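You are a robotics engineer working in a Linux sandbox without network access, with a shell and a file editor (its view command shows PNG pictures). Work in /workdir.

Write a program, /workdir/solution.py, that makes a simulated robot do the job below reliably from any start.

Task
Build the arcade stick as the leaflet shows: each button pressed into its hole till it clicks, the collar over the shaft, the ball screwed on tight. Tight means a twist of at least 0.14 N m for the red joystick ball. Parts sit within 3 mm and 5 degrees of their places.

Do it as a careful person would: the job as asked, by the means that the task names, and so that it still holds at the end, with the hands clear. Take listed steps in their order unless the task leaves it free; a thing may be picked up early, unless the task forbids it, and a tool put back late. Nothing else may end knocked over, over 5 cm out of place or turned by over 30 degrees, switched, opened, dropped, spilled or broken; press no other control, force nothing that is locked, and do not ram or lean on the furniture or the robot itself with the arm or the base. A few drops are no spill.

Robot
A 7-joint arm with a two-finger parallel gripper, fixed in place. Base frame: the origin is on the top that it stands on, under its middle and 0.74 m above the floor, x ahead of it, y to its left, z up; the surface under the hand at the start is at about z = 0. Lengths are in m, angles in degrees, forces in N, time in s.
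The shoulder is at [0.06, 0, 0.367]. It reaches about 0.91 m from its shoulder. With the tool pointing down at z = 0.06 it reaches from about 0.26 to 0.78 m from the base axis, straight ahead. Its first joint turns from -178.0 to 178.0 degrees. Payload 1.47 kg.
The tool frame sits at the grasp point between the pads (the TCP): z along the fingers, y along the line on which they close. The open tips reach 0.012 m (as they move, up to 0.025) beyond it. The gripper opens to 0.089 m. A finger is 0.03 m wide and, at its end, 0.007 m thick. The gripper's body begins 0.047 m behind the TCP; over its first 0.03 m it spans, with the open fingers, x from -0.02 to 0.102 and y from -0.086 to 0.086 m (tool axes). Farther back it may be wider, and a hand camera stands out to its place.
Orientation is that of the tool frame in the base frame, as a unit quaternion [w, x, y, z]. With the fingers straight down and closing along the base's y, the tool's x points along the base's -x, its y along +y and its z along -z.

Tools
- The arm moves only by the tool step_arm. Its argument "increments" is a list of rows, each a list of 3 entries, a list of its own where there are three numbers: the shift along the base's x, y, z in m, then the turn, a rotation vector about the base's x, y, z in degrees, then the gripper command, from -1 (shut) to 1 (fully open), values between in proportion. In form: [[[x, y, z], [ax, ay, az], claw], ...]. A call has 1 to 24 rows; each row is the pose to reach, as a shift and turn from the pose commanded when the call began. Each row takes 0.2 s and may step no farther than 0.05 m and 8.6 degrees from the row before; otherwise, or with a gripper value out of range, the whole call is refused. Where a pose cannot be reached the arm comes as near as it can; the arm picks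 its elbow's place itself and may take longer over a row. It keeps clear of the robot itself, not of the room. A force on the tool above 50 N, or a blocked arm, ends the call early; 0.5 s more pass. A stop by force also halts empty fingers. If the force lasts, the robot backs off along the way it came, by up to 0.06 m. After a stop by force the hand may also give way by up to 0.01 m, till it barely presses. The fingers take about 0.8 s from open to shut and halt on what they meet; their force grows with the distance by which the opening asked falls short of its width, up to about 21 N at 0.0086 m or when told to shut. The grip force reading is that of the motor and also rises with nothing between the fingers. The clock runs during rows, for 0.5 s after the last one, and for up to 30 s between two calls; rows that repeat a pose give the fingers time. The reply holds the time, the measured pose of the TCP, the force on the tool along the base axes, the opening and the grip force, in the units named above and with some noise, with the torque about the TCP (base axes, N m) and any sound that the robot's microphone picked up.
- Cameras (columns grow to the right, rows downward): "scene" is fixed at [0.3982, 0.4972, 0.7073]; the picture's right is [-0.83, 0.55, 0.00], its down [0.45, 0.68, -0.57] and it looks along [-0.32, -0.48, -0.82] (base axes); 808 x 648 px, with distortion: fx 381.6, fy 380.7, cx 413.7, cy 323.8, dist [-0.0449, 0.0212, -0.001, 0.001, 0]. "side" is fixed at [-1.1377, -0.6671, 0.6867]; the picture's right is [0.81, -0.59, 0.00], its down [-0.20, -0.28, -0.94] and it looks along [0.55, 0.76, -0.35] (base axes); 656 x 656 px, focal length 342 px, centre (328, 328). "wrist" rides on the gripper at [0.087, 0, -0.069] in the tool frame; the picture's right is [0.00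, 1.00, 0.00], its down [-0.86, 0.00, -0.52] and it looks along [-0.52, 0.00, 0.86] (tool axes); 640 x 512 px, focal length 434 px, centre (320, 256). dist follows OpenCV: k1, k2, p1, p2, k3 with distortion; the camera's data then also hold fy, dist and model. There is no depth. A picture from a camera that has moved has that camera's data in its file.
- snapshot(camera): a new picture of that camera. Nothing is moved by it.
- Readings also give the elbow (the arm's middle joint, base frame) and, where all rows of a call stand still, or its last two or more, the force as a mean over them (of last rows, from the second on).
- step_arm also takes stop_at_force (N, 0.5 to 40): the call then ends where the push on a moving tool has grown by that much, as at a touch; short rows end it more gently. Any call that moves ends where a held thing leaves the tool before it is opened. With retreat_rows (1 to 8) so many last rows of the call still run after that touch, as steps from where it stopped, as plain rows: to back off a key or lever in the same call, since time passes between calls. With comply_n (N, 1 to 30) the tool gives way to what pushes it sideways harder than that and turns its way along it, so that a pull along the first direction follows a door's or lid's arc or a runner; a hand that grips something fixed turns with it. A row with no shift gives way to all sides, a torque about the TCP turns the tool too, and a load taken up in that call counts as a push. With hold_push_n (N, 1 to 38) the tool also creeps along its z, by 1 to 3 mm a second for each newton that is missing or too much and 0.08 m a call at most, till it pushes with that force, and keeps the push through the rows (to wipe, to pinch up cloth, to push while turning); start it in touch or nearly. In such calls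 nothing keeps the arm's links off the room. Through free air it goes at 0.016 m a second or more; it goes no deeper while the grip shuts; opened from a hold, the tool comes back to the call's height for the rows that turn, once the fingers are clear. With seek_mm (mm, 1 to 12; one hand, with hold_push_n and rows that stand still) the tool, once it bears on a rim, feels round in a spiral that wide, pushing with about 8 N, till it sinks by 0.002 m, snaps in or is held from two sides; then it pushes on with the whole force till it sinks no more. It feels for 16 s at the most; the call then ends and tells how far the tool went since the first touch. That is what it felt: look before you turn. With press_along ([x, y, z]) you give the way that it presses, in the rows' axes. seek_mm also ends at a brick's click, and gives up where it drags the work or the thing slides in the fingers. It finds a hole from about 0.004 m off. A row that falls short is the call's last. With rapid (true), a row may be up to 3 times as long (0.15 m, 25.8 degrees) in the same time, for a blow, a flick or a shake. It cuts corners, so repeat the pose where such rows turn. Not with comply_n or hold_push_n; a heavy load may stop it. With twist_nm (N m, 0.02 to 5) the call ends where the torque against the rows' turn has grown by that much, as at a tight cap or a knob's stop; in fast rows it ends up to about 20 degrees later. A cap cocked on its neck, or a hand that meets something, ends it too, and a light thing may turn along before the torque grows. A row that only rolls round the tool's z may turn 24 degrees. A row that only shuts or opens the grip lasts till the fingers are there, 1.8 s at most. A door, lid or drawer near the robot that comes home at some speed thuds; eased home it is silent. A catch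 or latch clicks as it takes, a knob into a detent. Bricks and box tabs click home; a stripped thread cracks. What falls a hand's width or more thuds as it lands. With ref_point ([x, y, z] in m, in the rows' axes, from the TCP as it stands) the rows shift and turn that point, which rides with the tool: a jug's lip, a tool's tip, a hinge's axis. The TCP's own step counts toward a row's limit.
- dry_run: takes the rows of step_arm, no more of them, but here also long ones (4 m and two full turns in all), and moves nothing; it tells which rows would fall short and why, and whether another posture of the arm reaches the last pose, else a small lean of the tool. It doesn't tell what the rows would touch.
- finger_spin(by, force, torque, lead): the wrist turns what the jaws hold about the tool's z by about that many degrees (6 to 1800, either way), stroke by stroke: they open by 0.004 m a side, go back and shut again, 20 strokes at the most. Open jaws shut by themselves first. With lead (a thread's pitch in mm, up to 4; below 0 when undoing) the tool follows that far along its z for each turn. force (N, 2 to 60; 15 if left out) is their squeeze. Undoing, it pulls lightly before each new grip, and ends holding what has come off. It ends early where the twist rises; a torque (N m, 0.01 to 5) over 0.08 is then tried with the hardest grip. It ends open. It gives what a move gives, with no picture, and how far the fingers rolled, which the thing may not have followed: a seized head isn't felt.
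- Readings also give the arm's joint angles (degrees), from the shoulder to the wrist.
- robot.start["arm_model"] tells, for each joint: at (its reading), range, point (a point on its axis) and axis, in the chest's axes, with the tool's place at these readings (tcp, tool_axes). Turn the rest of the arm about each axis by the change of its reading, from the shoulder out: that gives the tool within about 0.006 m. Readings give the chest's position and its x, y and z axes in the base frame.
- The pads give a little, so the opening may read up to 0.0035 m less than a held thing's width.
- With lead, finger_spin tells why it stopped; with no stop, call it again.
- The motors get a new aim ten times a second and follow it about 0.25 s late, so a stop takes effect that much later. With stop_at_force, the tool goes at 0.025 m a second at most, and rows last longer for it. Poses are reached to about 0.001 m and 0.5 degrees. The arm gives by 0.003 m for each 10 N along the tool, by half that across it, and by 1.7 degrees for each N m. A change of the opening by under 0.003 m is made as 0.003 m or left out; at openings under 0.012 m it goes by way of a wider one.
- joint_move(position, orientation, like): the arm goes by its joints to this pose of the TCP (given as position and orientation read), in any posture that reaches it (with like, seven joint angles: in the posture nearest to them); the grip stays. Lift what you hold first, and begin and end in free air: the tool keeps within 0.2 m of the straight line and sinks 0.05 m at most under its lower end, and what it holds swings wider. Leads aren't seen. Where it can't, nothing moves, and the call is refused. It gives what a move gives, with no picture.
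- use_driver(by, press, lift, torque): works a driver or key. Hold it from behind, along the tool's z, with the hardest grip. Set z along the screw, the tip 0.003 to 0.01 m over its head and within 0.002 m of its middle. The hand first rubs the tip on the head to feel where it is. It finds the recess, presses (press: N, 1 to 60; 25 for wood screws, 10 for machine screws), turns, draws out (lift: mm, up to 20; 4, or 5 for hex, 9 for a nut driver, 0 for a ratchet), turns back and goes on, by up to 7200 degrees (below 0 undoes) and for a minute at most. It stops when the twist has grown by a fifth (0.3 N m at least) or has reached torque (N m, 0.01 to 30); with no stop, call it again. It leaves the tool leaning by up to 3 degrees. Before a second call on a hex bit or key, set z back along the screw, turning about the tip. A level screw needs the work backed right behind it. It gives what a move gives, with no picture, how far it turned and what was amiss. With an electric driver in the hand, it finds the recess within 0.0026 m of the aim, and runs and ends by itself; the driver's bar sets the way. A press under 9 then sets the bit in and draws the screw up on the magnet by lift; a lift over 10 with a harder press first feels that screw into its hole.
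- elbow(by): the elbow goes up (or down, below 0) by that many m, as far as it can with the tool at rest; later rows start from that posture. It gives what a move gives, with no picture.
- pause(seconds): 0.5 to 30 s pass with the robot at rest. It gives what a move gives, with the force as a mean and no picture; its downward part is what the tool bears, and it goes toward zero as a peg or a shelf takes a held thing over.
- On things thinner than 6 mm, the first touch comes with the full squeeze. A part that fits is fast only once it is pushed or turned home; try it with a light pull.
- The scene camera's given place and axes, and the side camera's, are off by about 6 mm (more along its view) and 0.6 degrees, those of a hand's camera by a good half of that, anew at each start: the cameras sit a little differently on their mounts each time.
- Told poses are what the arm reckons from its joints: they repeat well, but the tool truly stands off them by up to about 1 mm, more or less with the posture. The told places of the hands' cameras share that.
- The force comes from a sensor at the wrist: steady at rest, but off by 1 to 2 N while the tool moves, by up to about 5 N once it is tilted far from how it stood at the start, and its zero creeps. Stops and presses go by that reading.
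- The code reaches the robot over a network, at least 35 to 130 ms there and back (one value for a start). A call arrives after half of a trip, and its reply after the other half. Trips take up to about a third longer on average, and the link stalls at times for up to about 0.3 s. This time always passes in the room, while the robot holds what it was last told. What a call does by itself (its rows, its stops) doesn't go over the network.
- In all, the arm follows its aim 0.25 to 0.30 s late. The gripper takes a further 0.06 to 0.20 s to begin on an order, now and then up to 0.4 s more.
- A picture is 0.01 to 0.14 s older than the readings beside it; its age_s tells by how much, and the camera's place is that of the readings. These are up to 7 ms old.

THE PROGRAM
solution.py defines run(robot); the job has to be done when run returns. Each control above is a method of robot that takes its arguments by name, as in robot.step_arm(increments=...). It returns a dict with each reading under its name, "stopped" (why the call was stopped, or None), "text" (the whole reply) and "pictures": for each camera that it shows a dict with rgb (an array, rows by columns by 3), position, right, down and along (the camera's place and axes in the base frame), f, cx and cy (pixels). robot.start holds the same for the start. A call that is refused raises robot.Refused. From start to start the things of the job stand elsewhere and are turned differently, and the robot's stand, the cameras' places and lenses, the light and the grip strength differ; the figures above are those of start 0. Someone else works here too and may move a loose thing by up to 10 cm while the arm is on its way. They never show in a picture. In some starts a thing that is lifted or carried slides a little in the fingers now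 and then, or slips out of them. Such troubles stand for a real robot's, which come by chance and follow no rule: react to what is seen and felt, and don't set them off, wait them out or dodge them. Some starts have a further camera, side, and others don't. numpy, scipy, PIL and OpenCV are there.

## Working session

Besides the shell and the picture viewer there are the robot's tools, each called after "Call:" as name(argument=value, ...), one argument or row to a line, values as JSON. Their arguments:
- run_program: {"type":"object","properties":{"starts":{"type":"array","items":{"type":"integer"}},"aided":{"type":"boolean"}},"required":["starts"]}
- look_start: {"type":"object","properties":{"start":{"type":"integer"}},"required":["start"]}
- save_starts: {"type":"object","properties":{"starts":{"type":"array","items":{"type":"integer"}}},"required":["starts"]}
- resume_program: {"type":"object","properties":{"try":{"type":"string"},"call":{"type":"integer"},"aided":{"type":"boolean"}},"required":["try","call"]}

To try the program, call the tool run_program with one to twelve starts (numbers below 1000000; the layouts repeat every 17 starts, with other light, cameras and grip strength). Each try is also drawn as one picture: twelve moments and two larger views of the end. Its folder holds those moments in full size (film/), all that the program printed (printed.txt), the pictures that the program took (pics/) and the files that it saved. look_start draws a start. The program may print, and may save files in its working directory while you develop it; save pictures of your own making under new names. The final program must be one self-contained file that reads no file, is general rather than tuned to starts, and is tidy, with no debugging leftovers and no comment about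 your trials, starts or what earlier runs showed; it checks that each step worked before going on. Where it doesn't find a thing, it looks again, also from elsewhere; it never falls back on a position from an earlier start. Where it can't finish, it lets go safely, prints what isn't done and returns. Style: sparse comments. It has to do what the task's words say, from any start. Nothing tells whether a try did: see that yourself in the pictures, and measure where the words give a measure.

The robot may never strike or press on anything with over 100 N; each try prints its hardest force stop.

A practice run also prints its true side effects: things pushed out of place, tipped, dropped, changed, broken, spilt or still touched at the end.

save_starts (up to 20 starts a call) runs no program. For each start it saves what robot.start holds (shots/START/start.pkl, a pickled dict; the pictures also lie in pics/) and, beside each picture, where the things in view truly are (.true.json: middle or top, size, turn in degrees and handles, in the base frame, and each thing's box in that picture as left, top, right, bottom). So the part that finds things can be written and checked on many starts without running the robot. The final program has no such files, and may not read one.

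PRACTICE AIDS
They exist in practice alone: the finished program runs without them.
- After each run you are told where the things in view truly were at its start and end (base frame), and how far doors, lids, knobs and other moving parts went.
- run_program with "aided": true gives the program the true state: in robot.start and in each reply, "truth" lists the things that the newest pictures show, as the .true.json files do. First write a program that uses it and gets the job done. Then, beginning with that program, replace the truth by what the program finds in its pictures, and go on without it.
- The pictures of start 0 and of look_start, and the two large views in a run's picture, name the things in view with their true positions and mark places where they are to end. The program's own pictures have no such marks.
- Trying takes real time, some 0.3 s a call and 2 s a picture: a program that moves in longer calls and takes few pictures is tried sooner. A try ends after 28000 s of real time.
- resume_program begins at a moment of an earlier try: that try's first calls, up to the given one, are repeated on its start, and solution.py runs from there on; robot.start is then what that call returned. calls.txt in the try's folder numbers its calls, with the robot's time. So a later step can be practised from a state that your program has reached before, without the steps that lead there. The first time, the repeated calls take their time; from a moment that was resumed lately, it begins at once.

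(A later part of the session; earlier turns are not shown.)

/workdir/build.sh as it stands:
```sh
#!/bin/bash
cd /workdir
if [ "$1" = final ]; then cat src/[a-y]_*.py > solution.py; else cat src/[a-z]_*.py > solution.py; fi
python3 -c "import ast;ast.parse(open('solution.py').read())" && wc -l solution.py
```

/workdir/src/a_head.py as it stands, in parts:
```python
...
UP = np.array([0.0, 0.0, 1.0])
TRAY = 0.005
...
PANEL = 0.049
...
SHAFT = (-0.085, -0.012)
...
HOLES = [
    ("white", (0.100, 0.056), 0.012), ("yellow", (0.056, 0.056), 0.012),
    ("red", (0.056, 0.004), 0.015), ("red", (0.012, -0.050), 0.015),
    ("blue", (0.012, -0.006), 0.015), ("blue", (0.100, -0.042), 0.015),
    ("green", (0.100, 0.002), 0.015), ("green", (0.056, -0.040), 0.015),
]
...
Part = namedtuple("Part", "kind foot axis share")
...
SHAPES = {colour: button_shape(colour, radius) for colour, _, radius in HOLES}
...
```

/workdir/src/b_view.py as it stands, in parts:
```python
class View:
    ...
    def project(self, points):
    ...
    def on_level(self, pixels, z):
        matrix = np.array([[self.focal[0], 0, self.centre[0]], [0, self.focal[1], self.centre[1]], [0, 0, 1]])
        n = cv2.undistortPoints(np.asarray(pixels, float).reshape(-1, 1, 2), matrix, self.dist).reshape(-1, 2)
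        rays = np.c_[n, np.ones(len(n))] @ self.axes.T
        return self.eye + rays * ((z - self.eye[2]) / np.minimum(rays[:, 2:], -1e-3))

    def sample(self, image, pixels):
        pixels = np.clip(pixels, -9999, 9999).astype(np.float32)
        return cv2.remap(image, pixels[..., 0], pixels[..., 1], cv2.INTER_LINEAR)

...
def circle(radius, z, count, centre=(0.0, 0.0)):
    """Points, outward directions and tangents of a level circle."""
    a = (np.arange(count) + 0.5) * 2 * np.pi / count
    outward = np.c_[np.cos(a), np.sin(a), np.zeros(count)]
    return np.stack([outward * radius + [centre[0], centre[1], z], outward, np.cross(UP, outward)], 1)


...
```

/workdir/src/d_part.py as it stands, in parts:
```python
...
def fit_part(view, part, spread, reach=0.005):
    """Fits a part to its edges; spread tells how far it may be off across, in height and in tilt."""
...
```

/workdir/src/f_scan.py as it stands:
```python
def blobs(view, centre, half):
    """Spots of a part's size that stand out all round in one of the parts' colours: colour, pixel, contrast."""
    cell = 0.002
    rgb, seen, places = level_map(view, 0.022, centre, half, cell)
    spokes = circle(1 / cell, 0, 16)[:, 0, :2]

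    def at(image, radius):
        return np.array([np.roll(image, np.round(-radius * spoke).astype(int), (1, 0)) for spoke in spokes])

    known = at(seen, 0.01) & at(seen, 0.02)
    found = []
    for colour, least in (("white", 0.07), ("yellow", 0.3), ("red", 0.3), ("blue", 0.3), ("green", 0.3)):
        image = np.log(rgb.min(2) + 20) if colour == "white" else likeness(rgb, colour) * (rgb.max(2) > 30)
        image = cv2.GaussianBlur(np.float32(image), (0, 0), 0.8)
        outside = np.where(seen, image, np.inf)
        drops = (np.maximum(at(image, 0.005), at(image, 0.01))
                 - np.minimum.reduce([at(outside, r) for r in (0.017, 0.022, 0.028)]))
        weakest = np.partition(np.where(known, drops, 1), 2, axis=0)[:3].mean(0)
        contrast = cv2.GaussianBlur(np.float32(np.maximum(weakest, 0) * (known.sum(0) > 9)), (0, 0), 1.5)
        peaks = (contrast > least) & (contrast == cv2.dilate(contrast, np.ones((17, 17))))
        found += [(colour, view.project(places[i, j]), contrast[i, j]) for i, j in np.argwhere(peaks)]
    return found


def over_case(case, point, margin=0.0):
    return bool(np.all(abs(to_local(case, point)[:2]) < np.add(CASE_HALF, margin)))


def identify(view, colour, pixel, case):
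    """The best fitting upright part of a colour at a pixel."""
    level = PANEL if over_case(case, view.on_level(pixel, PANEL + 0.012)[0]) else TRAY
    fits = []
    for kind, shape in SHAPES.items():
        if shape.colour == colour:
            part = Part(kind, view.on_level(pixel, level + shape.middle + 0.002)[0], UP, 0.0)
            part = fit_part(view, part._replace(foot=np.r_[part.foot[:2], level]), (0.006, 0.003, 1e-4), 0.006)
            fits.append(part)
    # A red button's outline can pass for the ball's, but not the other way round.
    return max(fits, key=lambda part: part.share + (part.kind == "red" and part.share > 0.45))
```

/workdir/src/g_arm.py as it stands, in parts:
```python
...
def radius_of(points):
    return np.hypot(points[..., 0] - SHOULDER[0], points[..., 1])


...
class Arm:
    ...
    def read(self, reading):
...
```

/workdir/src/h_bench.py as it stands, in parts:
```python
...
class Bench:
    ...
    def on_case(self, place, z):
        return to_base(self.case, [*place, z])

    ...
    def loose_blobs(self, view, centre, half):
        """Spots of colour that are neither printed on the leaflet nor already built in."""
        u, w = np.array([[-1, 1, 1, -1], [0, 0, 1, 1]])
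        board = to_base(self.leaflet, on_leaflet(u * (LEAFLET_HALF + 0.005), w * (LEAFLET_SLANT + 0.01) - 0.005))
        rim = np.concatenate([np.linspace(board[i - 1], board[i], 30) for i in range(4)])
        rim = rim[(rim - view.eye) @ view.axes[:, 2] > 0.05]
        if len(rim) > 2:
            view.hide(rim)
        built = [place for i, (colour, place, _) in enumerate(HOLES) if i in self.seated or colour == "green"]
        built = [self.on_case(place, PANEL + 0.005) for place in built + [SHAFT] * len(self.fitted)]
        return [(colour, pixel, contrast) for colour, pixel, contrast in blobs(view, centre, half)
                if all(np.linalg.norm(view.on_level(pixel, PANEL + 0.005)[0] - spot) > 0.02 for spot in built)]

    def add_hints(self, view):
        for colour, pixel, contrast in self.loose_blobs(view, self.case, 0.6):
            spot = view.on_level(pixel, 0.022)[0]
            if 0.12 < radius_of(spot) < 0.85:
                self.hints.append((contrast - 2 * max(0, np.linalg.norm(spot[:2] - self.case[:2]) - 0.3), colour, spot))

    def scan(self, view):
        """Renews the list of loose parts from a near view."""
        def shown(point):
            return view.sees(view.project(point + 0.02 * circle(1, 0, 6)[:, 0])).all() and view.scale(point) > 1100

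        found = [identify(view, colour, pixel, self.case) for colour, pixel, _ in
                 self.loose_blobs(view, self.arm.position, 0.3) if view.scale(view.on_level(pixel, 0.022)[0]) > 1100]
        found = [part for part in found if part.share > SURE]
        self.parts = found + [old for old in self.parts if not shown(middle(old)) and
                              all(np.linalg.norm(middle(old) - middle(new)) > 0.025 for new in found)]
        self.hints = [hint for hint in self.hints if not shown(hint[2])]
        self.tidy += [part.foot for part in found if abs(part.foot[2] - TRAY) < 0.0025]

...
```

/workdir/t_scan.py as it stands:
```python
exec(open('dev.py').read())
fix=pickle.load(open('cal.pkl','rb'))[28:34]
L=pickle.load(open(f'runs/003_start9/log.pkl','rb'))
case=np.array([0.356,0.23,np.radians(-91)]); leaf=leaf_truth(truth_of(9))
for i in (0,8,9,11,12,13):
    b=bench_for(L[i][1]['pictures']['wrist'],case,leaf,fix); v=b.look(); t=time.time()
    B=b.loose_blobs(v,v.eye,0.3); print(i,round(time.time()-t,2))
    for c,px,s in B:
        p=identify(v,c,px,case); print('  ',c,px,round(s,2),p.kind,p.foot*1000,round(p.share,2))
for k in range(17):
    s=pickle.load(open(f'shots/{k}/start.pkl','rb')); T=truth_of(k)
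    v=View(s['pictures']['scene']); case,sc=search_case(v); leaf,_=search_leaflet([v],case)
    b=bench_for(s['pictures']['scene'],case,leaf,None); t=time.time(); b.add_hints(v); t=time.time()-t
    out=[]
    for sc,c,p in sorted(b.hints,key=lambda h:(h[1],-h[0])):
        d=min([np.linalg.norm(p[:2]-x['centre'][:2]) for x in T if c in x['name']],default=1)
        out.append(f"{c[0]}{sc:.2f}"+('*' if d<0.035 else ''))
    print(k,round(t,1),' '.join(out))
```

```bash
cd /workdir; python3 - <<'E'
s=open('/workdir/src/f_scan.py').read()
s=s.replace('''        image = cv2.GaussianBlur(np.float32(image), (0, 0), 0.8)
''','''        image = cv2.GaussianBlur(np.float32(image), (0, 0), 0.8)
        image = cv2.morphologyEx(image, cv2.MORPH_CLOSE, cv2.getStructuringElement(cv2.MORPH_ELLIPSE, (7, 7)))
''').replace("(0.017, 0.022, 0.028)","(0.017, 0.023, 0.03)")
old=s[s.index('def identify'):]
new='''def identify(view, colour, pixel, case):
    """The best fitting upright part of a colour near a pixel."""
    level = PANEL if over_case(case, view.on_level(pixel, PANEL + 0.012)[0]) else TRAY
    tone, fits = view.tone(colour), []
    for kind, shape in SHAPES.items():
        if shape.colour != colour:
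            continue
        foot = np.r_[view.on_level(pixel, level + shape.middle + 0.002)[0, :2], level]
        if shape.rings:
            radius, height = shape.rings[0][:2]
            feet = foot + np.mgrid[-8:9, -8:9, :1].reshape(3, -1).T * 0.002
            inner, outer = (view.sample(tone, view.project(feet[:, None] + circle(radius + d, height, 32)[:, 0]))
                            for d in (-0.002, 0.002))
            foot = feet[np.clip(inner - outer, -25, 25).mean(1).argmax()]
        fits.append(fit_part(view, Part(kind, foot, UP, 0.0), (0.006, 0.003, 1e-4)))
    # A red button's outline can pass for the ball's, but not the other way round.
    return max(fits, key=lambda part: part.share + (part.kind == "red" and part.share > 0.45))
'''
s=s.replace(old,new)
open('/workdir/src/f_scan.py','w').write(s)
s=open('/workdir/src/h_bench.py').read()
old=s[s.index('        built = [place for'):s.index('    def add_hints')]
new='''        built = [(HOLES[i][0], HOLES[i][1]) for i in self.seated] + [("green", hole[1]) for hole in HOLES]
        built += [(SHAPES[kind].colour, SHAFT) for kind in self.fitted]
        return [(colour, pixel, contrast) for colour, pixel, contrast in blobs(view, centre, half)
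                if all(np.linalg.norm(view.on_level(pixel, PANEL + 0.003)[0] - self.on_case(place, PANEL)) > 0.018
                       for own, place in built if own == colour)]

'''
s=s.replace(old,new)
old=s[s.index('            if 0.12 < radius_of(spot)'):s.index('    def scan')]
new='''            odds = contrast - max(0, np.linalg.norm(spot[:2] - self.case[:2]) - 0.35)
            if 0.12 < radius_of(spot) < 0.85 and odds > 0:
                self.hints.append((odds * (0.3 if over_case(self.case, spot, 0.02) else 1), colour, spot))

'''
s=s.replace(old,new)
open('/workdir/src/h_bench.py','w').write(s)
E
python3 t_scan.py | awk '!/^   / || $NF>0.3'; ./build.sh
```

```text
0 0.39
8 0.32
   white [ 63.71 313.26] 0.08 white [403.01 340.02  47.65] 0.5
   white [258.47 217.44] 0.31 collar [377.79 455.06   5.06] 1.0
   red [229.99  23.87] 0.92 red [267.84 448.21   5.74] 0.86
   red [389.53  24.15] 0.81 red [263.37 519.91   5.02] 0.78
   red [385.11 217.73] 1.0 ball [374.41 527.3    3.4 ] 1.0
   blue [248.1  135.59] 0.99 blue [322.89 451.53   4.97] 0.92
   blue [385.78 124.35] 1.0 blue [318.14 523.37   5.28] 0.92
9 0.28
   white [296.69 273.98] 0.2 collar [377.66 454.44   5.17] 0.96
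   red [520.98 279.3 ] 0.95 ball [373.42 526.44   5.41] 1.0
   blue [306.19 139.65] 1.0 blue [322.83 450.97   5.13] 1.0
   blue [584.38 112.88] 0.76 blue [318.27 522.82   5.07] 1.0
11 0.27
   white [245.59 235.68] 0.08 collar [378.3  454.48   4.48] 0.81
   red [164.87  42.71] 0.88 red [267.92 447.53   4.81] 0.96
   red [422.72  37.17] 0.93 red [263.39 519.51   4.73] 0.95
   red [391.73 239.95] 0.31 ball [374.38 526.69   4.71] 0.85
   blue [219.61 176.67] 0.81 blue [323.   450.97   4.7 ] 1.0
   blue [397.01 170.59] 0.73 blue [318.7  523.09   4.42] 0.9
12 0.27
   white [254.42 123.77] 0.46 white [321.53 -68.77   6.37] 1.0
   yellow [267.27 210.46] 1.0 yellow [376.69 -65.33   4.2 ] 1.0
   green [266.66  23.87] 0.9 green [267.71 -59.45   5.19] 0.83
   green [408.56  28.66] 0.95 green [279.93  11.3    5.47] 1.0
13 0.28
   white [301.4  146.07] 0.45 white [321.87 -68.87   5.71] 1.0
   yellow [315.12 291.11] 0.99 yellow [376.53 -65.16   4.93] 1.0
0 1.4 b0.99* b0.99* g0.81* g0.74* r1.00* r0.99* r0.98* w0.41* w0.39 w0.22* w0.11 w0.07 w0.06 w0.05 w0.03 w0.03 w0.03 w0.02 w0.02 w0.02 w0.01 y0.96* y0.14
1 1.3 b0.87* b0.87* g1.00* g1.00* r0.93* r0.89* r0.86* w0.43* w0.25* w0.13 w0.10 w0.08 w0.07 w0.06 w0.05 w0.04 y0.99* y0.18
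2 1.5 b0.99* b0.99* g0.69* g0.60* g0.02 g0.02 g0.01 r1.00* r1.00* r1.00* w0.29* w0.25 w0.24* w0.17 w0.13 w0.06 w0.05 w0.03 w0.03 w0.02 y0.93* y0.12
3 1.3 g0.93* g0.86* g0.02 r0.46* w0.42* w0.21 w0.14 w0.13 w0.13 w0.12* w0.11 w0.09 w0.05 y0.98*
4 1.4 b1.00* b1.00* g0.90* g0.86* r1.00* r1.00* r1.00* w0.28* w0.20* w0.14 w0.13 w0.09 w0.08 w0.06 w0.05 w0.04 w0.04 w0.01 y0.97* y0.14
5 1.4 b0.31* g1.00* g0.99* g0.24 g0.18 g0.15 g0.14 g0.07 r0.60* r0.58* r0.51* w0.46* w0.20 w0.18 w0.17* w0.13 w0.12 w0.04 w0.03 w0.02 w0.02 y1.00* y0.53 y0.17 y0.14 y0.13 y0.10
6 1.5 b1.00* b1.00* g0.83* g0.74* r1.00* r1.00* r0.99* w0.26* w0.13 w0.10* w0.10 w0.08 w0.05 w0.04 w0.04 w0.02 w0.01 y0.95* y0.12
7 1.6 b1.00* b1.00* g0.81* g0.78* g0.32 g0.29 g0.28 g0.26 g0.25 g0.23 g0.23 g0.21 g0.21 g0.19 g0.19 g0.19 g0.18 g0.18 g0.16 g0.15 g0.14 g0.13 g0.13 g0.13 g0.13 g0.12 g0.10 g0.09 g0.06 g0.06 g0.06 g0.04 r1.00* r1.00* r1.00* w0.34* w0.27* w0.21 w0.19 w0.11 w0.10 w0.09 w0.03 w0.03 w0.02 y0.96* y0.13 y0.09 y0.08 y0.08 y0.07 y0.06 y0.05
8 1.5 b1.00* b1.00* g0.95* g0.92* g0.19 g0.18 g0.15 g0.13 g0.08 r1.00* r1.00* r1.00* w0.45* w0.18 w0.18* w0.12 w0.06 w0.04 w0.04 w0.03 w0.02 y0.99*
9 1.6 b0.98* b0.97* g0.42* g0.40* r0.99* r0.99* r0.99* w0.17* w0.15* w0.13 w0.09 w0.09 w0.04 w0.03 y0.42* y0.17
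10 1.5 g1.00* g0.99* w0.42* w0.16 w0.15* w0.11 w0.11 w0.10 w0.07 w0.07 w0.04 y1.00* y0.16
11 1.6 b0.78* b0.58* b0.13 g0.31* g0.30* r0.72* r0.33* w0.39* w0.15 w0.12* w0.11* w0.10 w0.08 w0.08 w0.07 w0.05 w0.05 w0.01 y0.69*
12 1.4 b0.59* b0.46* g0.99* g0.99* r0.80* r0.73* r0.72* w0.42* w0.24* w0.14 w0.11 w0.10 w0.08 w0.05 w0.03 w0.02 y1.00* y0.19
13 1.5 g1.00* g0.99* r0.46* r0.43* r0.38* w0.46* w0.18* w0.17 w0.14 w0.11 w0.10 w0.09 w0.07 w0.00 y0.99* y0.15
14 1.6 g0.98* g0.95* w0.35* w0.29 w0.16 w0.14 w0.14* w0.13 w0.12 w0.11 w0.07 w0.03 w0.03 w0.01 y0.99*
15 1.4 b0.68* b0.58* g0.44* r0.89* r0.86* r0.85* w0.28* w0.16 w0.16 w0.14* w0.11 w0.11 w0.08 w0.07 w0.05 w0.05 w0.04 w0.02 y0.61* y0.12
16 1.6 g0.95* g0.90* g0.23 r0.47* w0.26* w0.13 w0.12* w0.11 w0.10 w0.09 w0.09 w0.08 w0.08 w0.07 w0.05 w0.04 w0.04 w0.03 w0.03 w0.02 w0.02 w0.00 y0.99*
1093 solution.py
```

Call:
run_program(
  starts=[9,2],
  aided=true,
)

```text
start 9: the program ran to its end; ended at 5 s after 7 calls; force stops 0; side effects: none; picture: runs/008_start9/film.png
truly, at the start (base frame, m): arcade stick case middle [0.356, 0.23, 0.041], turned -91.0 degrees; white dust collar middle [0.378, 0.455, 0.013], turned -86.0 degrees; red joystick ball middle [0.374, 0.527, 0.022], turned -86.0 degrees; large red snap-in button middle [0.264, 0.52, 0.02], turned -86.0 degrees; large blue snap-in button middle [0.323, 0.452, 0.02], turned -86.0 degrees; large green snap-in button middle [0.28, 0.012, 0.02], turned -100.0 degrees; large red snap-in button middle [0.268, 0.448, 0.02], turned -86.0 degrees; large blue snap-in button middle [0.319, 0.523, 0.02], turned -86.0 degrees; large green snap-in button middle [0.268, -0.059, 0.02], turned -100.0 degrees; small yellow snap-in button middle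 [0.377, -0.065, 0.02], turned -31.0 degrees; small white snap-in button middle [0.322, -0.069, 0.02], turned -100.0 degrees; arcade stick leaflet middle [0.582, 0.209, 0.133], turned -88.0 degrees; button tray middle [0.328, -0.033, 0.006], turned -100.0 degrees; stick parts tray middle [0.321, 0.488, 0.007], turned -86.0 degrees
truly, at the end (base frame, m): arcade stick case middle [0.356, 0.23, 0.041], turned -91.0 degrees; white dust collar middle [0.378, 0.455, 0.013], turned -86.0 degrees; red joystick ball middle [0.374, 0.527, 0.022], turned -86.0 degrees; large red snap-in button middle [0.264, 0.52, 0.02], turned -86.0 degrees; large blue snap-in button middle [0.323, 0.452, 0.02], turned -86.0 degrees; large green snap-in button middle [0.28, 0.012, 0.02], turned -100.0 degrees; large red snap-in button middle [0.268, 0.448, 0.02], turned -86.0 degrees; large blue snap-in button middle [0.319, 0.523, 0.02], turned -86.0 degrees; large green snap-in button middle [0.268, -0.059, 0.02], turned -100.0 degrees; small yellow snap-in button middle [0.377, -0.065, 0.02], turned -31.0 degrees; small white snap-in button middle [0.322, -0.069, 0.02], turned -100.0 degrees; arcade stick leaflet middle [0.582, 0.209, 0.133], turned -88.0 degrees; button tray middle [0.328, -0.033, 0.006], turned -100.0 degrees; stick parts tray middle [0.321, 0.488, 0.007], turned -86.0 degrees
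       ~~~~^^^^^^^^^^^^^^^
  File "solution.py", line 1017, in run
    builder.survey()
    ~~~~~~~~~~~~~~^^
  File "solution.py", line 1077, in g
    try: r = f(self, *a, **k)
             ~^^^^^^^^^^^^^^^
  File "solution.py", line 778, in survey
    views.append(self.view_of(spot, HIGH, [swing]))
                 ~~~~~~~~~~~~^^^^^^^^^^^^^^^^^^^^^
  File "solution.py", line 751, in view_of
    self.approach(options, height)
    ~~~~~~~~~~~~~^^^^^^^^^^^^^^^^^
  File "solution.py", line 1077, in g
    try: r = f(self, *a, **k)
             ~^^^^^^^^^^^^^^^
  File "solution.py", line 740, in approach
    raise Setback("the place is out of reach")
<run_path>.Setback: the place is out of reach

real 9 s, cpu 0 s

start 2: the program ran to its end; ended at 274 s after 207 calls; force stops 1, the hardest at 52 N; side effects: st big5 is still touched; picture: runs/008_start2/film.png
truly, at the start (base frame, m): arcade stick case middle [0.265, 0.003, 0.041], turned -103.0 degrees; white dust collar middle [0.374, 0.252, 0.013], turned -91.0 degrees; red joystick ball middle [0.375, 0.324, 0.022], turned -91.0 degrees; large red snap-in button middle [0.265, 0.326, 0.02], turned -91.0 degrees; large blue snap-in button middle [0.319, 0.253, 0.02], turned -91.0 degrees; large green snap-in button middle [0.265, -0.209, 0.02], turned -90.0 degrees; large red snap-in button middle [0.264, 0.254, 0.02], turned -91.0 degrees; large blue snap-in button middle [0.32, 0.325, 0.02], turned -91.0 degrees; large green snap-in button middle [0.265, -0.281, 0.02], turned -90.0 degrees; small yellow snap-in button middle [0.372, -0.275, 0.02], turned 2.0 degrees; small white snap-in button middle [0.32, -0.281, 0.02], turned -90.0 degrees; arcade stick leaflet middle [0.543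, -0.022, 0.133], turned -87.0 degrees; button tray middle [0.32, -0.245, 0.006], turned -90.0 degrees
truly, at the end (base frame, m): arcade stick case middle [0.265, 0.003, 0.041], turned -103.0 degrees; white dust collar middle [0.374, 0.252, 0.013], turned -91.0 degrees; red joystick ball middle [0.375, 0.324, 0.022], turned -91.0 degrees; large red snap-in button middle [0.256, -0.052, 0.042], turned 156.0 degrees; large blue snap-in button middle [0.201, -0.085, 0.042], turned 156.0 degrees; large green snap-in button middle [0.213, -0.042, 0.042], turned -114.0 degrees; large red snap-in button middle [0.214, 0.003, 0.042], turned 148.0 degrees; large blue snap-in button middle [0.257, -0.007, 0.042], turned -141.0 degrees; large green snap-in button middle [0.244, -0.095, 0.13], turned -63.0 degrees; small yellow snap-in button middle [0.307, -0.064, 0.042], turned 36.0 degrees; small white snap-in button middle [0.297, -0.107, 0.042], turned -70.0 degrees; button tray middle [0.32, -0.245, 0.006], turned -90.0 degrees; arcade stick leaflet middle [0.543, -0.022, 0.133], turned -87.0 degrees; stick parts tray middle [0.319, 0.289, 0.007], turned -91.0 degrees
white button done
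yellow button: the yellow part isn't where it was
yellow button done
red button done
red button: the red part isn't in the fingers as it was
red button done
blue button done
blue button done
green button done
green button: the green part isn't in the fingers as it was
green button: the green part isn't in the fingers as it was
green button: the green part isn't in the fingers as it was
not done: green button
real 392 s, cpu 23 s
```

```bash
cd /workdir; cut -c1-260 runs/008_start9/trace.txt | head -20; echo; cut -c1-230 runs/008_start2/trace.txt | grep -v 'fit_part.* 0\.[0-3][0-9] ' | head -135
```

```text
>> survey
1 step_ 2  t=1.1 [352.4 152.3 330.2] F [-0.1  0.  -0.2] Tz 0.0 w=88.7 J [57, -31, -26, 142, -14, 66, -139]  
2 snap scene #0
      search_case (array([353., 227.]), 266, 0.98)
3 joint 0  t=3.4 [328.9 208.4 329.8] F [-0.1 -0.1  0. ] Tz 0.01 w=88.7 J [38, -25, -1, 141, 0, 64, -89]  
>> approach 0.31
5 step_ 2  t=4.5 [352.9 227.  310. ] F [-0.2 -0.3  0. ] Tz 0.0 w=88.7 J [38, -17, 0, 137, 0, 60, -89]  
      stance [353. 227. 310.] [90.  0.  0.] r=0.371 best cost 0.25 room 0.184
6 snap wrist #1
>> approach 0.31
7 dry would fall short: row 23, 24 (row 23: joint 2, 7 at its end (1 is at the shoulder); short by 0.001 m and 29.0 degrees; another posture of the arm reaches the last pose)
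!! approach the place is out of reach
!! survey the place is out of reach
Traceback (most recent call last):
  File "solution.py", line 1089, in run
    try: _run(_Robot(robot))
         ~~~~^^^^^^^^^^^^^^^
  File "solution.py", line 1017, in run
    builder.survey()
    ~~~~~~~~~~~~~~^^

>> survey
1 step_ 3  t=1.3 [388.3 -31.2 329.7] F [-0.1 -0.3  0.4] Tz 0.0 w=88.8 J [94, 66, -123, 137, 49, 92, 128]  
2 snap scene #0
      search_case (array([259.,  11.]), 257, 1.05)
3 joint 0  t=5.1 [399.7  18.4 330.1] F [-0.2  0.2 -0.1] Tz 0.0 w=88.8 J [2, -25, 0, 140, 0, 64, 89]  
>> approach 0.31
5 step_ 4  t=6.7 [317.   14.8 309.6] F [-0.2  0.2  0.1] Tz 0.0 w=88.8 J [2, -43, 1, 156, 0, 67, 89]  
      stance [317.6  14.2 310. ] [-90.   0.   0.] r=0.258 best cost 0.37 room 0.106
6 snap wrist #1
>> approach 0.31
8 step_ 22  t=12.2 [318.1  14.4 309.8] F [ 0.  -0.2  0.2] Tz 0.0 w=88.8 J [40, -51, -31, 154, -24, 73, -44]  
9 step_ 4  t=13.6 [317.7  14.3 309.8] F [-0.1  0.   0.3] Tz 0.0 w=88.8 J [45, -53, -35, 154, -28, 75, -61]  
      stance [317.6  14.2 310. ] [90.  0.  0.] r=0.258 best cost 0.37 room 0.107
10 snap wrist #2
      fit_case (1, array([265.5,   3.4]), np.float64(256.62), None, 0.87)
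      fit_case (1, array([266.4,   3.7]), np.float64(256.59), None, 0.87)
11 snap scene #3
      search_leaflet (array([445.6, -21.9]), 273, 0.73)
>> approach 0.17
13 step_ 6  t=20.8 [298.4  98.3 171. ] F [-0.1 -0.1  0.3] Tz 0.0 w=88.8 J [56, -31, -42, 168, -32, 40, -52]  
      stance [298.2  99.  170. ] [75.  0.  0.] r=0.258 best cost 0.00 room 0.088
14 snap wrist #4
>> approach 0.17
16 step_ 6  t=22.9 [309.1 -65.6 169.9] F [ 0.1  0.1 -0.1] Tz 0.0 w=88.8 J [27, -35, -51, 168, -41, 43, -45]  
      stance [309.6 -65.4 170. ] [75.  0.  0.] r=0.258 best cost 0.01 room 0.099
17 snap wrist #5
      fit_case (4, array([265.8,   3.6]), np.float64(256.55), array([-1.1,  1.8, -0.4,  4.3,  1.2,  1.4]), 0.81)
>> pick white
>> find white
>> approach 0.19
19 step_ 9  t=30.0 [374.9 237.5 189.3] F [-0.3  0.2  0.2] Tz 0.0 w=88.8 J [78, -1, -41, 143, 0, 37, -59]  
      stance [373.8 237.6 190. ] [60.  0.  0.] r=0.394 best cost 0.04 room 0.088
20 snap wrist #6
>> scan
      fit_part collar [374.3 252.4   5.8] [-0. -0.] 1.00 (0.006, 0.003, 0.0001)
      fit_part red [264.1 254.2   5.1] [ 0. -0.] 1.00 (0.006, 0.003, 0.0001)
      fit_part ball [261.6 252.6   4.6] [ 0. -0.] 0.70 (0.006, 0.003, 0.0001)
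      fit_part ball [375.7 324.2   4.5] [0. 0.] 0.75 (0.006, 0.003, 0.0001)
      fit_part blue [319.3 253.3   5.5] [0. 0.] 1.00 (0.006, 0.003, 0.0001)
>> approach 0.19
22 step_ 15  t=35.8 [ 319.3 -285.4  190.5] F [-0.3 -0.1  0. ] Tz 0.0 w=88.8 J [33, -16, -82, 144, -26, 40, -40]  
      stance [ 319.8 -286.4  190. ] [60.  0.  0.] r=0.387 best cost 0.04 room 0.142
23 snap wrist #7
>> scan
      fit_part white [ 321.  -280.6    6. ] [-0. -0.] 1.00 (0.006, 0.003, 0.0001)
      fit_part yellow [ 372.8 -274.8    5.1] [-0.  0.] 1.00 (0.006, 0.003, 0.0001)
      fit_part green [ 265.5 -280.7    5. ] [-0. -0.] 1.00 (0.006, 0.003, 0.0001)
      fit_part green [ 265.9 -208.6    5.2] [-0.  0.] 1.00 (0.006, 0.003, 0.0001)
>> approach 0.12
25 step_ 3  t=39.6 [ 321.2 -280.6  119.2] F [-0.2 -0.4  0.4] Tz 0.0 w=44.0 J [69, -19, -121, 145, -35, 29, -23]  
      stance [ 321.  -280.6   45.5] [50.  0.  0.] r=0.383 best cost 0.17 room 0.086
26 snap wrist #8
      fit_part white [ 320.9 -280.5    5.7] [-0. -0.] 1.00 (0.004, 0.002, 0.0001)
      fit_part white [ 320.6 -280.5    5. ] [-0. -0.] 1.00 (0.004, 1e-05, 0.0001)
27 step_ 3  t=41.1 [ 320.2 -281.3   70. ] F [-0.2  0.   0.1] Tz 0.0 w=44.0 J [81, -28, -136, 142, -50, 24, -13]  
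28 step_ 4 {'stop_at_force': 6} t=42.9 [ 320.3 -279.7   44.7] F [-0.1  0.1 -0.1] Tz 0.0 w=44.0 J [88, -32, -143, 140, -57, 22, -7]  
29 snap wrist #9
      fit_part white [ 319.1 -280.5    3.5] [-0. -0.] 0.65 (0.004, 0.002, 0.0001)
      fit_part white [ 320.4 -280.4    5. ] [-0. -0.] 0.65 (0.004, 1e-05, 0.0001)
30 step_ 2  t=44.2 [ 321.2 -280.9   44.7] F [-0.1  0.2  0.3] Tz 0.01 w=44.0 J [87, -32, -143, 140, -57, 21, -8]  
31 step_ 1  t=46.0 [ 321.2 -280.8   44.8] F [-0.3  0.3  0.5] Tz 0.0 w=27.6 J [87, -32, -143, 140, -57, 21, -7]  
32 step_ 4  t=47.4 [ 320.5 -280.8   59.4] F [-0.1 -0.1  0.5] Tz 0.0 w=27.6 J [84, -29, -139, 141, -53, 23, -10]  
>> hover (0.1, 0.056) 0.049
>> approach 0.13369422137196185
34 step_ 12  t=50.6 [ 297.9 -106.   133.4] F [-0.3 -0.1  0.2] Tz 0.0 w=27.6 J [21, -22, -56, 169, -40, 29, -22]  
      stance [ 297.6 -106.2   88.7] [49.8  0.2 -0.2] r=0.260 best cost 0.11 room 0.095
35 snap wrist #10
>> see_held
      fit_part white [ 297.2 -106.2   93.7] [-0.  0.] 0.59 (0.001, 0.0003, 0.005)
      held [-0.8 -0.3 39.7] [ 0.2 -0.3]
      fit_case (1, array([266. ,   3.4]), np.float64(256.52), None, 0.99)
36 step_ 5  t=52.6 [ 297.2 -107.1   93. ] F [-0.3 -0.4 -0.1] Tz 0.0 w=27.6 J [42, -4, -72, 170, -20, 11, -36]  
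37 snap wrist #11
>> see_held
      fit_part white [ 296.2 -107.3   53.3] [0.4 0.1] 0.70 (0.001, 0.0003, 0.005)
      fit_part white [ 296.9 -106.8   52.8] [ 1.4 -1.5] 0.78 (0.004, 0.004, 0.2)
      held [-1.1 -0.2 39.7] [ 0.2 -0.3]
      fit_case (1, array([265.6,   3.5]), np.float64(256.58), None, 0.99)
38 step_ 2  t=54.1 [ 298.6 -106.7   92.2] F [-0.2 -0.2  0.1] Tz 0.01 w=27.6 J [43, -3, -72, 170, -18, 10, -36]  
>> lower_onto 0.049 0.005 0.0025
39 step_ 4 {'stop_at_force': 5} t=55.5 [ 298.9 -106.6   84.1] F [-0.5  0.3  0.3] Tz 0.0 w=27.6 J [46, 4, -63, 169, 24, 8, -65]  
40 step_ 1  t=56.5 [ 299.  -106.7   84.1] F [0.  0.  0.2] Tz 0.01 w=37.2 J [46, 4, -63, 169, 24, 8, -65]  
>> press 0
41 step_ 2  t=57.5 [ 296.6 -106.1   90.4] F [0.  0.2 0.3] Tz 0.0 w=37.2 J [78, 4, -95, 170, 23, 10, -65]  
42 step_ 1  t=58.8 [ 296.5 -106.1   90.3] F [-0.2  0.3  0.3] Tz 0.0 w=0.0 J [78, 4, -95, 170, 23, 10, -65]  
43 step_ 11 {'stop_at_force': 32} t=61.3 [ 297.1 -106.5   82.2] F [-3.2  2.   7.5] Tz -0.03 w=0.0 J [41, 4, -57, 169, 26, 8, -67] stopped in row 8: the force on the tool passed its limit at 52 N (the readings are from after the st
44 step_ 4  t=63.0 [ 295.9 -105.8  102.3] F [0.  0.3 0.2] Tz 0.0 w=0.0 J [31, -9, -65, 170, -31, 15, -28]  ['stops so far: 1, the hardest at 52 N']
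>> pick yellow
>> find yellow
>> approach 0.12
45 step_ 11  t=66.0 [326.8 -43.3 230.1] F [-0.4 -0.1  0.3] Tz 0.0 w=44.4 J [34, -45, -45, 161, -36, 58, -60]  ['stops so far: 1, the hardest at 52 N']
46 joint 0  t=69.6 [326.9 -42.9 230.4] F [-0.2 -0.1 -0.3] Tz 0.01 w=44.4 J [85, 9, -101, 135, -167, -46, 74]  ['stops so far: 1, the hardest at 52 N']
48 step_ 8  t=71.9 [ 372.6 -275.1  119.4] F [-0.3  0.2  0.2] Tz 0.0 w=44.4 J [-11, 41, -43, 107, -141, -46, -3]  ['stops so far: 1, the hardest at 52 N']
      stance [ 372.8 -274.8   44.6] [150.   0.   0.] r=0.416 best cost 0.26 room 0.057
49 snap wrist #12
      fit_part yellow [ 372.7 -274.6    4.7] [-0.  0.] 1.00 (0.004, 0.002, 0.0001)
      fit_part yellow [ 372.6 -274.5    5. ] [0. 0.] 1.00 (0.004, 1e-05, 0.0001)
50 step_ 3  t=73.4 [ 372.8 -274.8   70.2] F [-0.2  0.2  0.1] Tz 0.0 w=44.4 J [-15, 46, -38, 107, -136, -40, -8]  ['stops so far: 1, the hardest at 52 N']
51 step_ 4 {'stop_at_force': 6} t=75.2 [ 372.3 -274.2   43.8] F [-0.4 -0.4  0.4] Tz 0.01 w=44.4 J [-17, 49, -35, 107, -134, -38, -10]  ['stops so far: 1, the hardest at 52 N']
52 snap wrist #13
>> scan
      fit_part yellow [ 382.  -206.8    5.4] [-0. -0.] 1.00 (0.006, 0.003, 0.0001)
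!! pick the yellow part isn't where it was
>> recover
53 step_ 3  t=77.3 [ 371.8 -274.1   64.1] F [-0.2 -0.1  0.3] Tz 0.0 w=44.4 J [-16, 47, -37, 107, -135, -40, -8]  ['stops so far: 1, the hardest at 52 N']
>> pick yellow
>> find yellow
>> approach 0.12
55 step_ 6  t=79.3 [ 382.3 -206.2  120. ] F [-0.2 -0.2  0.2] Tz 0.0 w=44.4 J [-2, 36, -41, 115, -144, -41, -2]  ['stops so far: 1, the hardest at 52 N']
      stance [ 382.  -206.8   44.9] [150.   0.   0.] r=0.383 best cost 0.20 room 0.046
56 snap wrist #14
      fit_part yellow [ 381.9 -206.7    5.4] [ 0. -0.] 1.00 (0.004, 0.002, 0.0001)
      fit_part yellow [ 382.  -206.8    5. ] [ 0. -0.] 1.00 (0.004, 1e-05, 0.0001)
57 step_ 3  t=80.8 [ 382.2 -207.5   69.2] F [0.2 0.1 0.3] Tz 0.01 w=44.4 J [-8, 41, -35, 116, -138, -35, -9]  ['stops so far: 1, the hardest at 52 N']
58 step_ 4 {'stop_at_force': 6} t=82.6 [ 382.1 -206.5   44.3] F [-0.4  0.   0.3] Tz 0.0 w=44.4 J [-10, 43, -32, 115, -136, -33, -11]  ['stops so far: 1, the hardest at 52 N']
59 snap wrist #15
      fit_part yellow [ 382.  -207.2    4.6] [ 0. -0.] 0.90 (0.004, 0.002, 0.0001)
      fit_part yellow [ 381.8 -206.9    5. ] [-0. -0.] 0.90 (0.004, 1e-05, 0.0001)
60 step_ 1  t=84.0 [ 381.9 -206.3   44.4] F [ 0.1 -0.3  0.4] Tz 0.0 w=27.6 J [-10, 43, -33, 116, -136, -32, -11]  ['stops so far: 1, the hardest at 52 N']
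61 step_ 4  t=85.5 [ 382.1 -206.7   59.7] F [-0.2 -0.1  0.3] Tz 0.0 w=27.6 J [-8, 42, -34, 116, -137, -34, -9]  ['stops so far: 1, the hardest at 52 N']
>> hover (0.056, 0.056) 0.049
>> approach 0.13329649105798547
63 step_ 11  t=88.5 [307.1 -63.8 133.6] F [-0.4 -0.1 -0.2] Tz 0.0 w=27.6 J [25, 13, -47, 143, -158, -29, 4]  ['stops so far: 1, the hardest at 52 N']
      stance [306.8 -64.   88.3] [150.    0.1  -0.4] r=0.255 best cost 0.16 room 0.076
64 snap wrist #16
>> see_held
      held [-0.1 -0.3 39.4] [ 0.1 -0.3]
      fit_case (1, array([265.7,   3.4]), np.float64(256.51), None, 0.97)
65 step_ 5  t=90.5 [306.3 -64.5  92.1] F [-0.5  0.   0.2] Tz 0.0 w=27.6 J [13, 19, -37, 144, -146, -22, -9]  ['stops so far: 1, the hardest at 52 N']
66 snap wrist #17
>> see_held
      fit_part yellow [307.  -64.   52.6] [ 0.1 -0.1] 0.65 (0.001, 0.0003, 0.005)
      held [-0.2  0.5 39.5] [ 0.1 -0.3]
      fit_case (1, array([265.7,   3.5]), np.float64(256.55), None, 0.9)
67 step_ 2  t=91.8 [306.3 -64.5  92.1] F [-0.5  0.2  0.2] Tz 0.0 w=27.6 J [13, 19, -38, 144, -146, -22, -9]  ['stops so far: 1, the hardest at 52 N']
```

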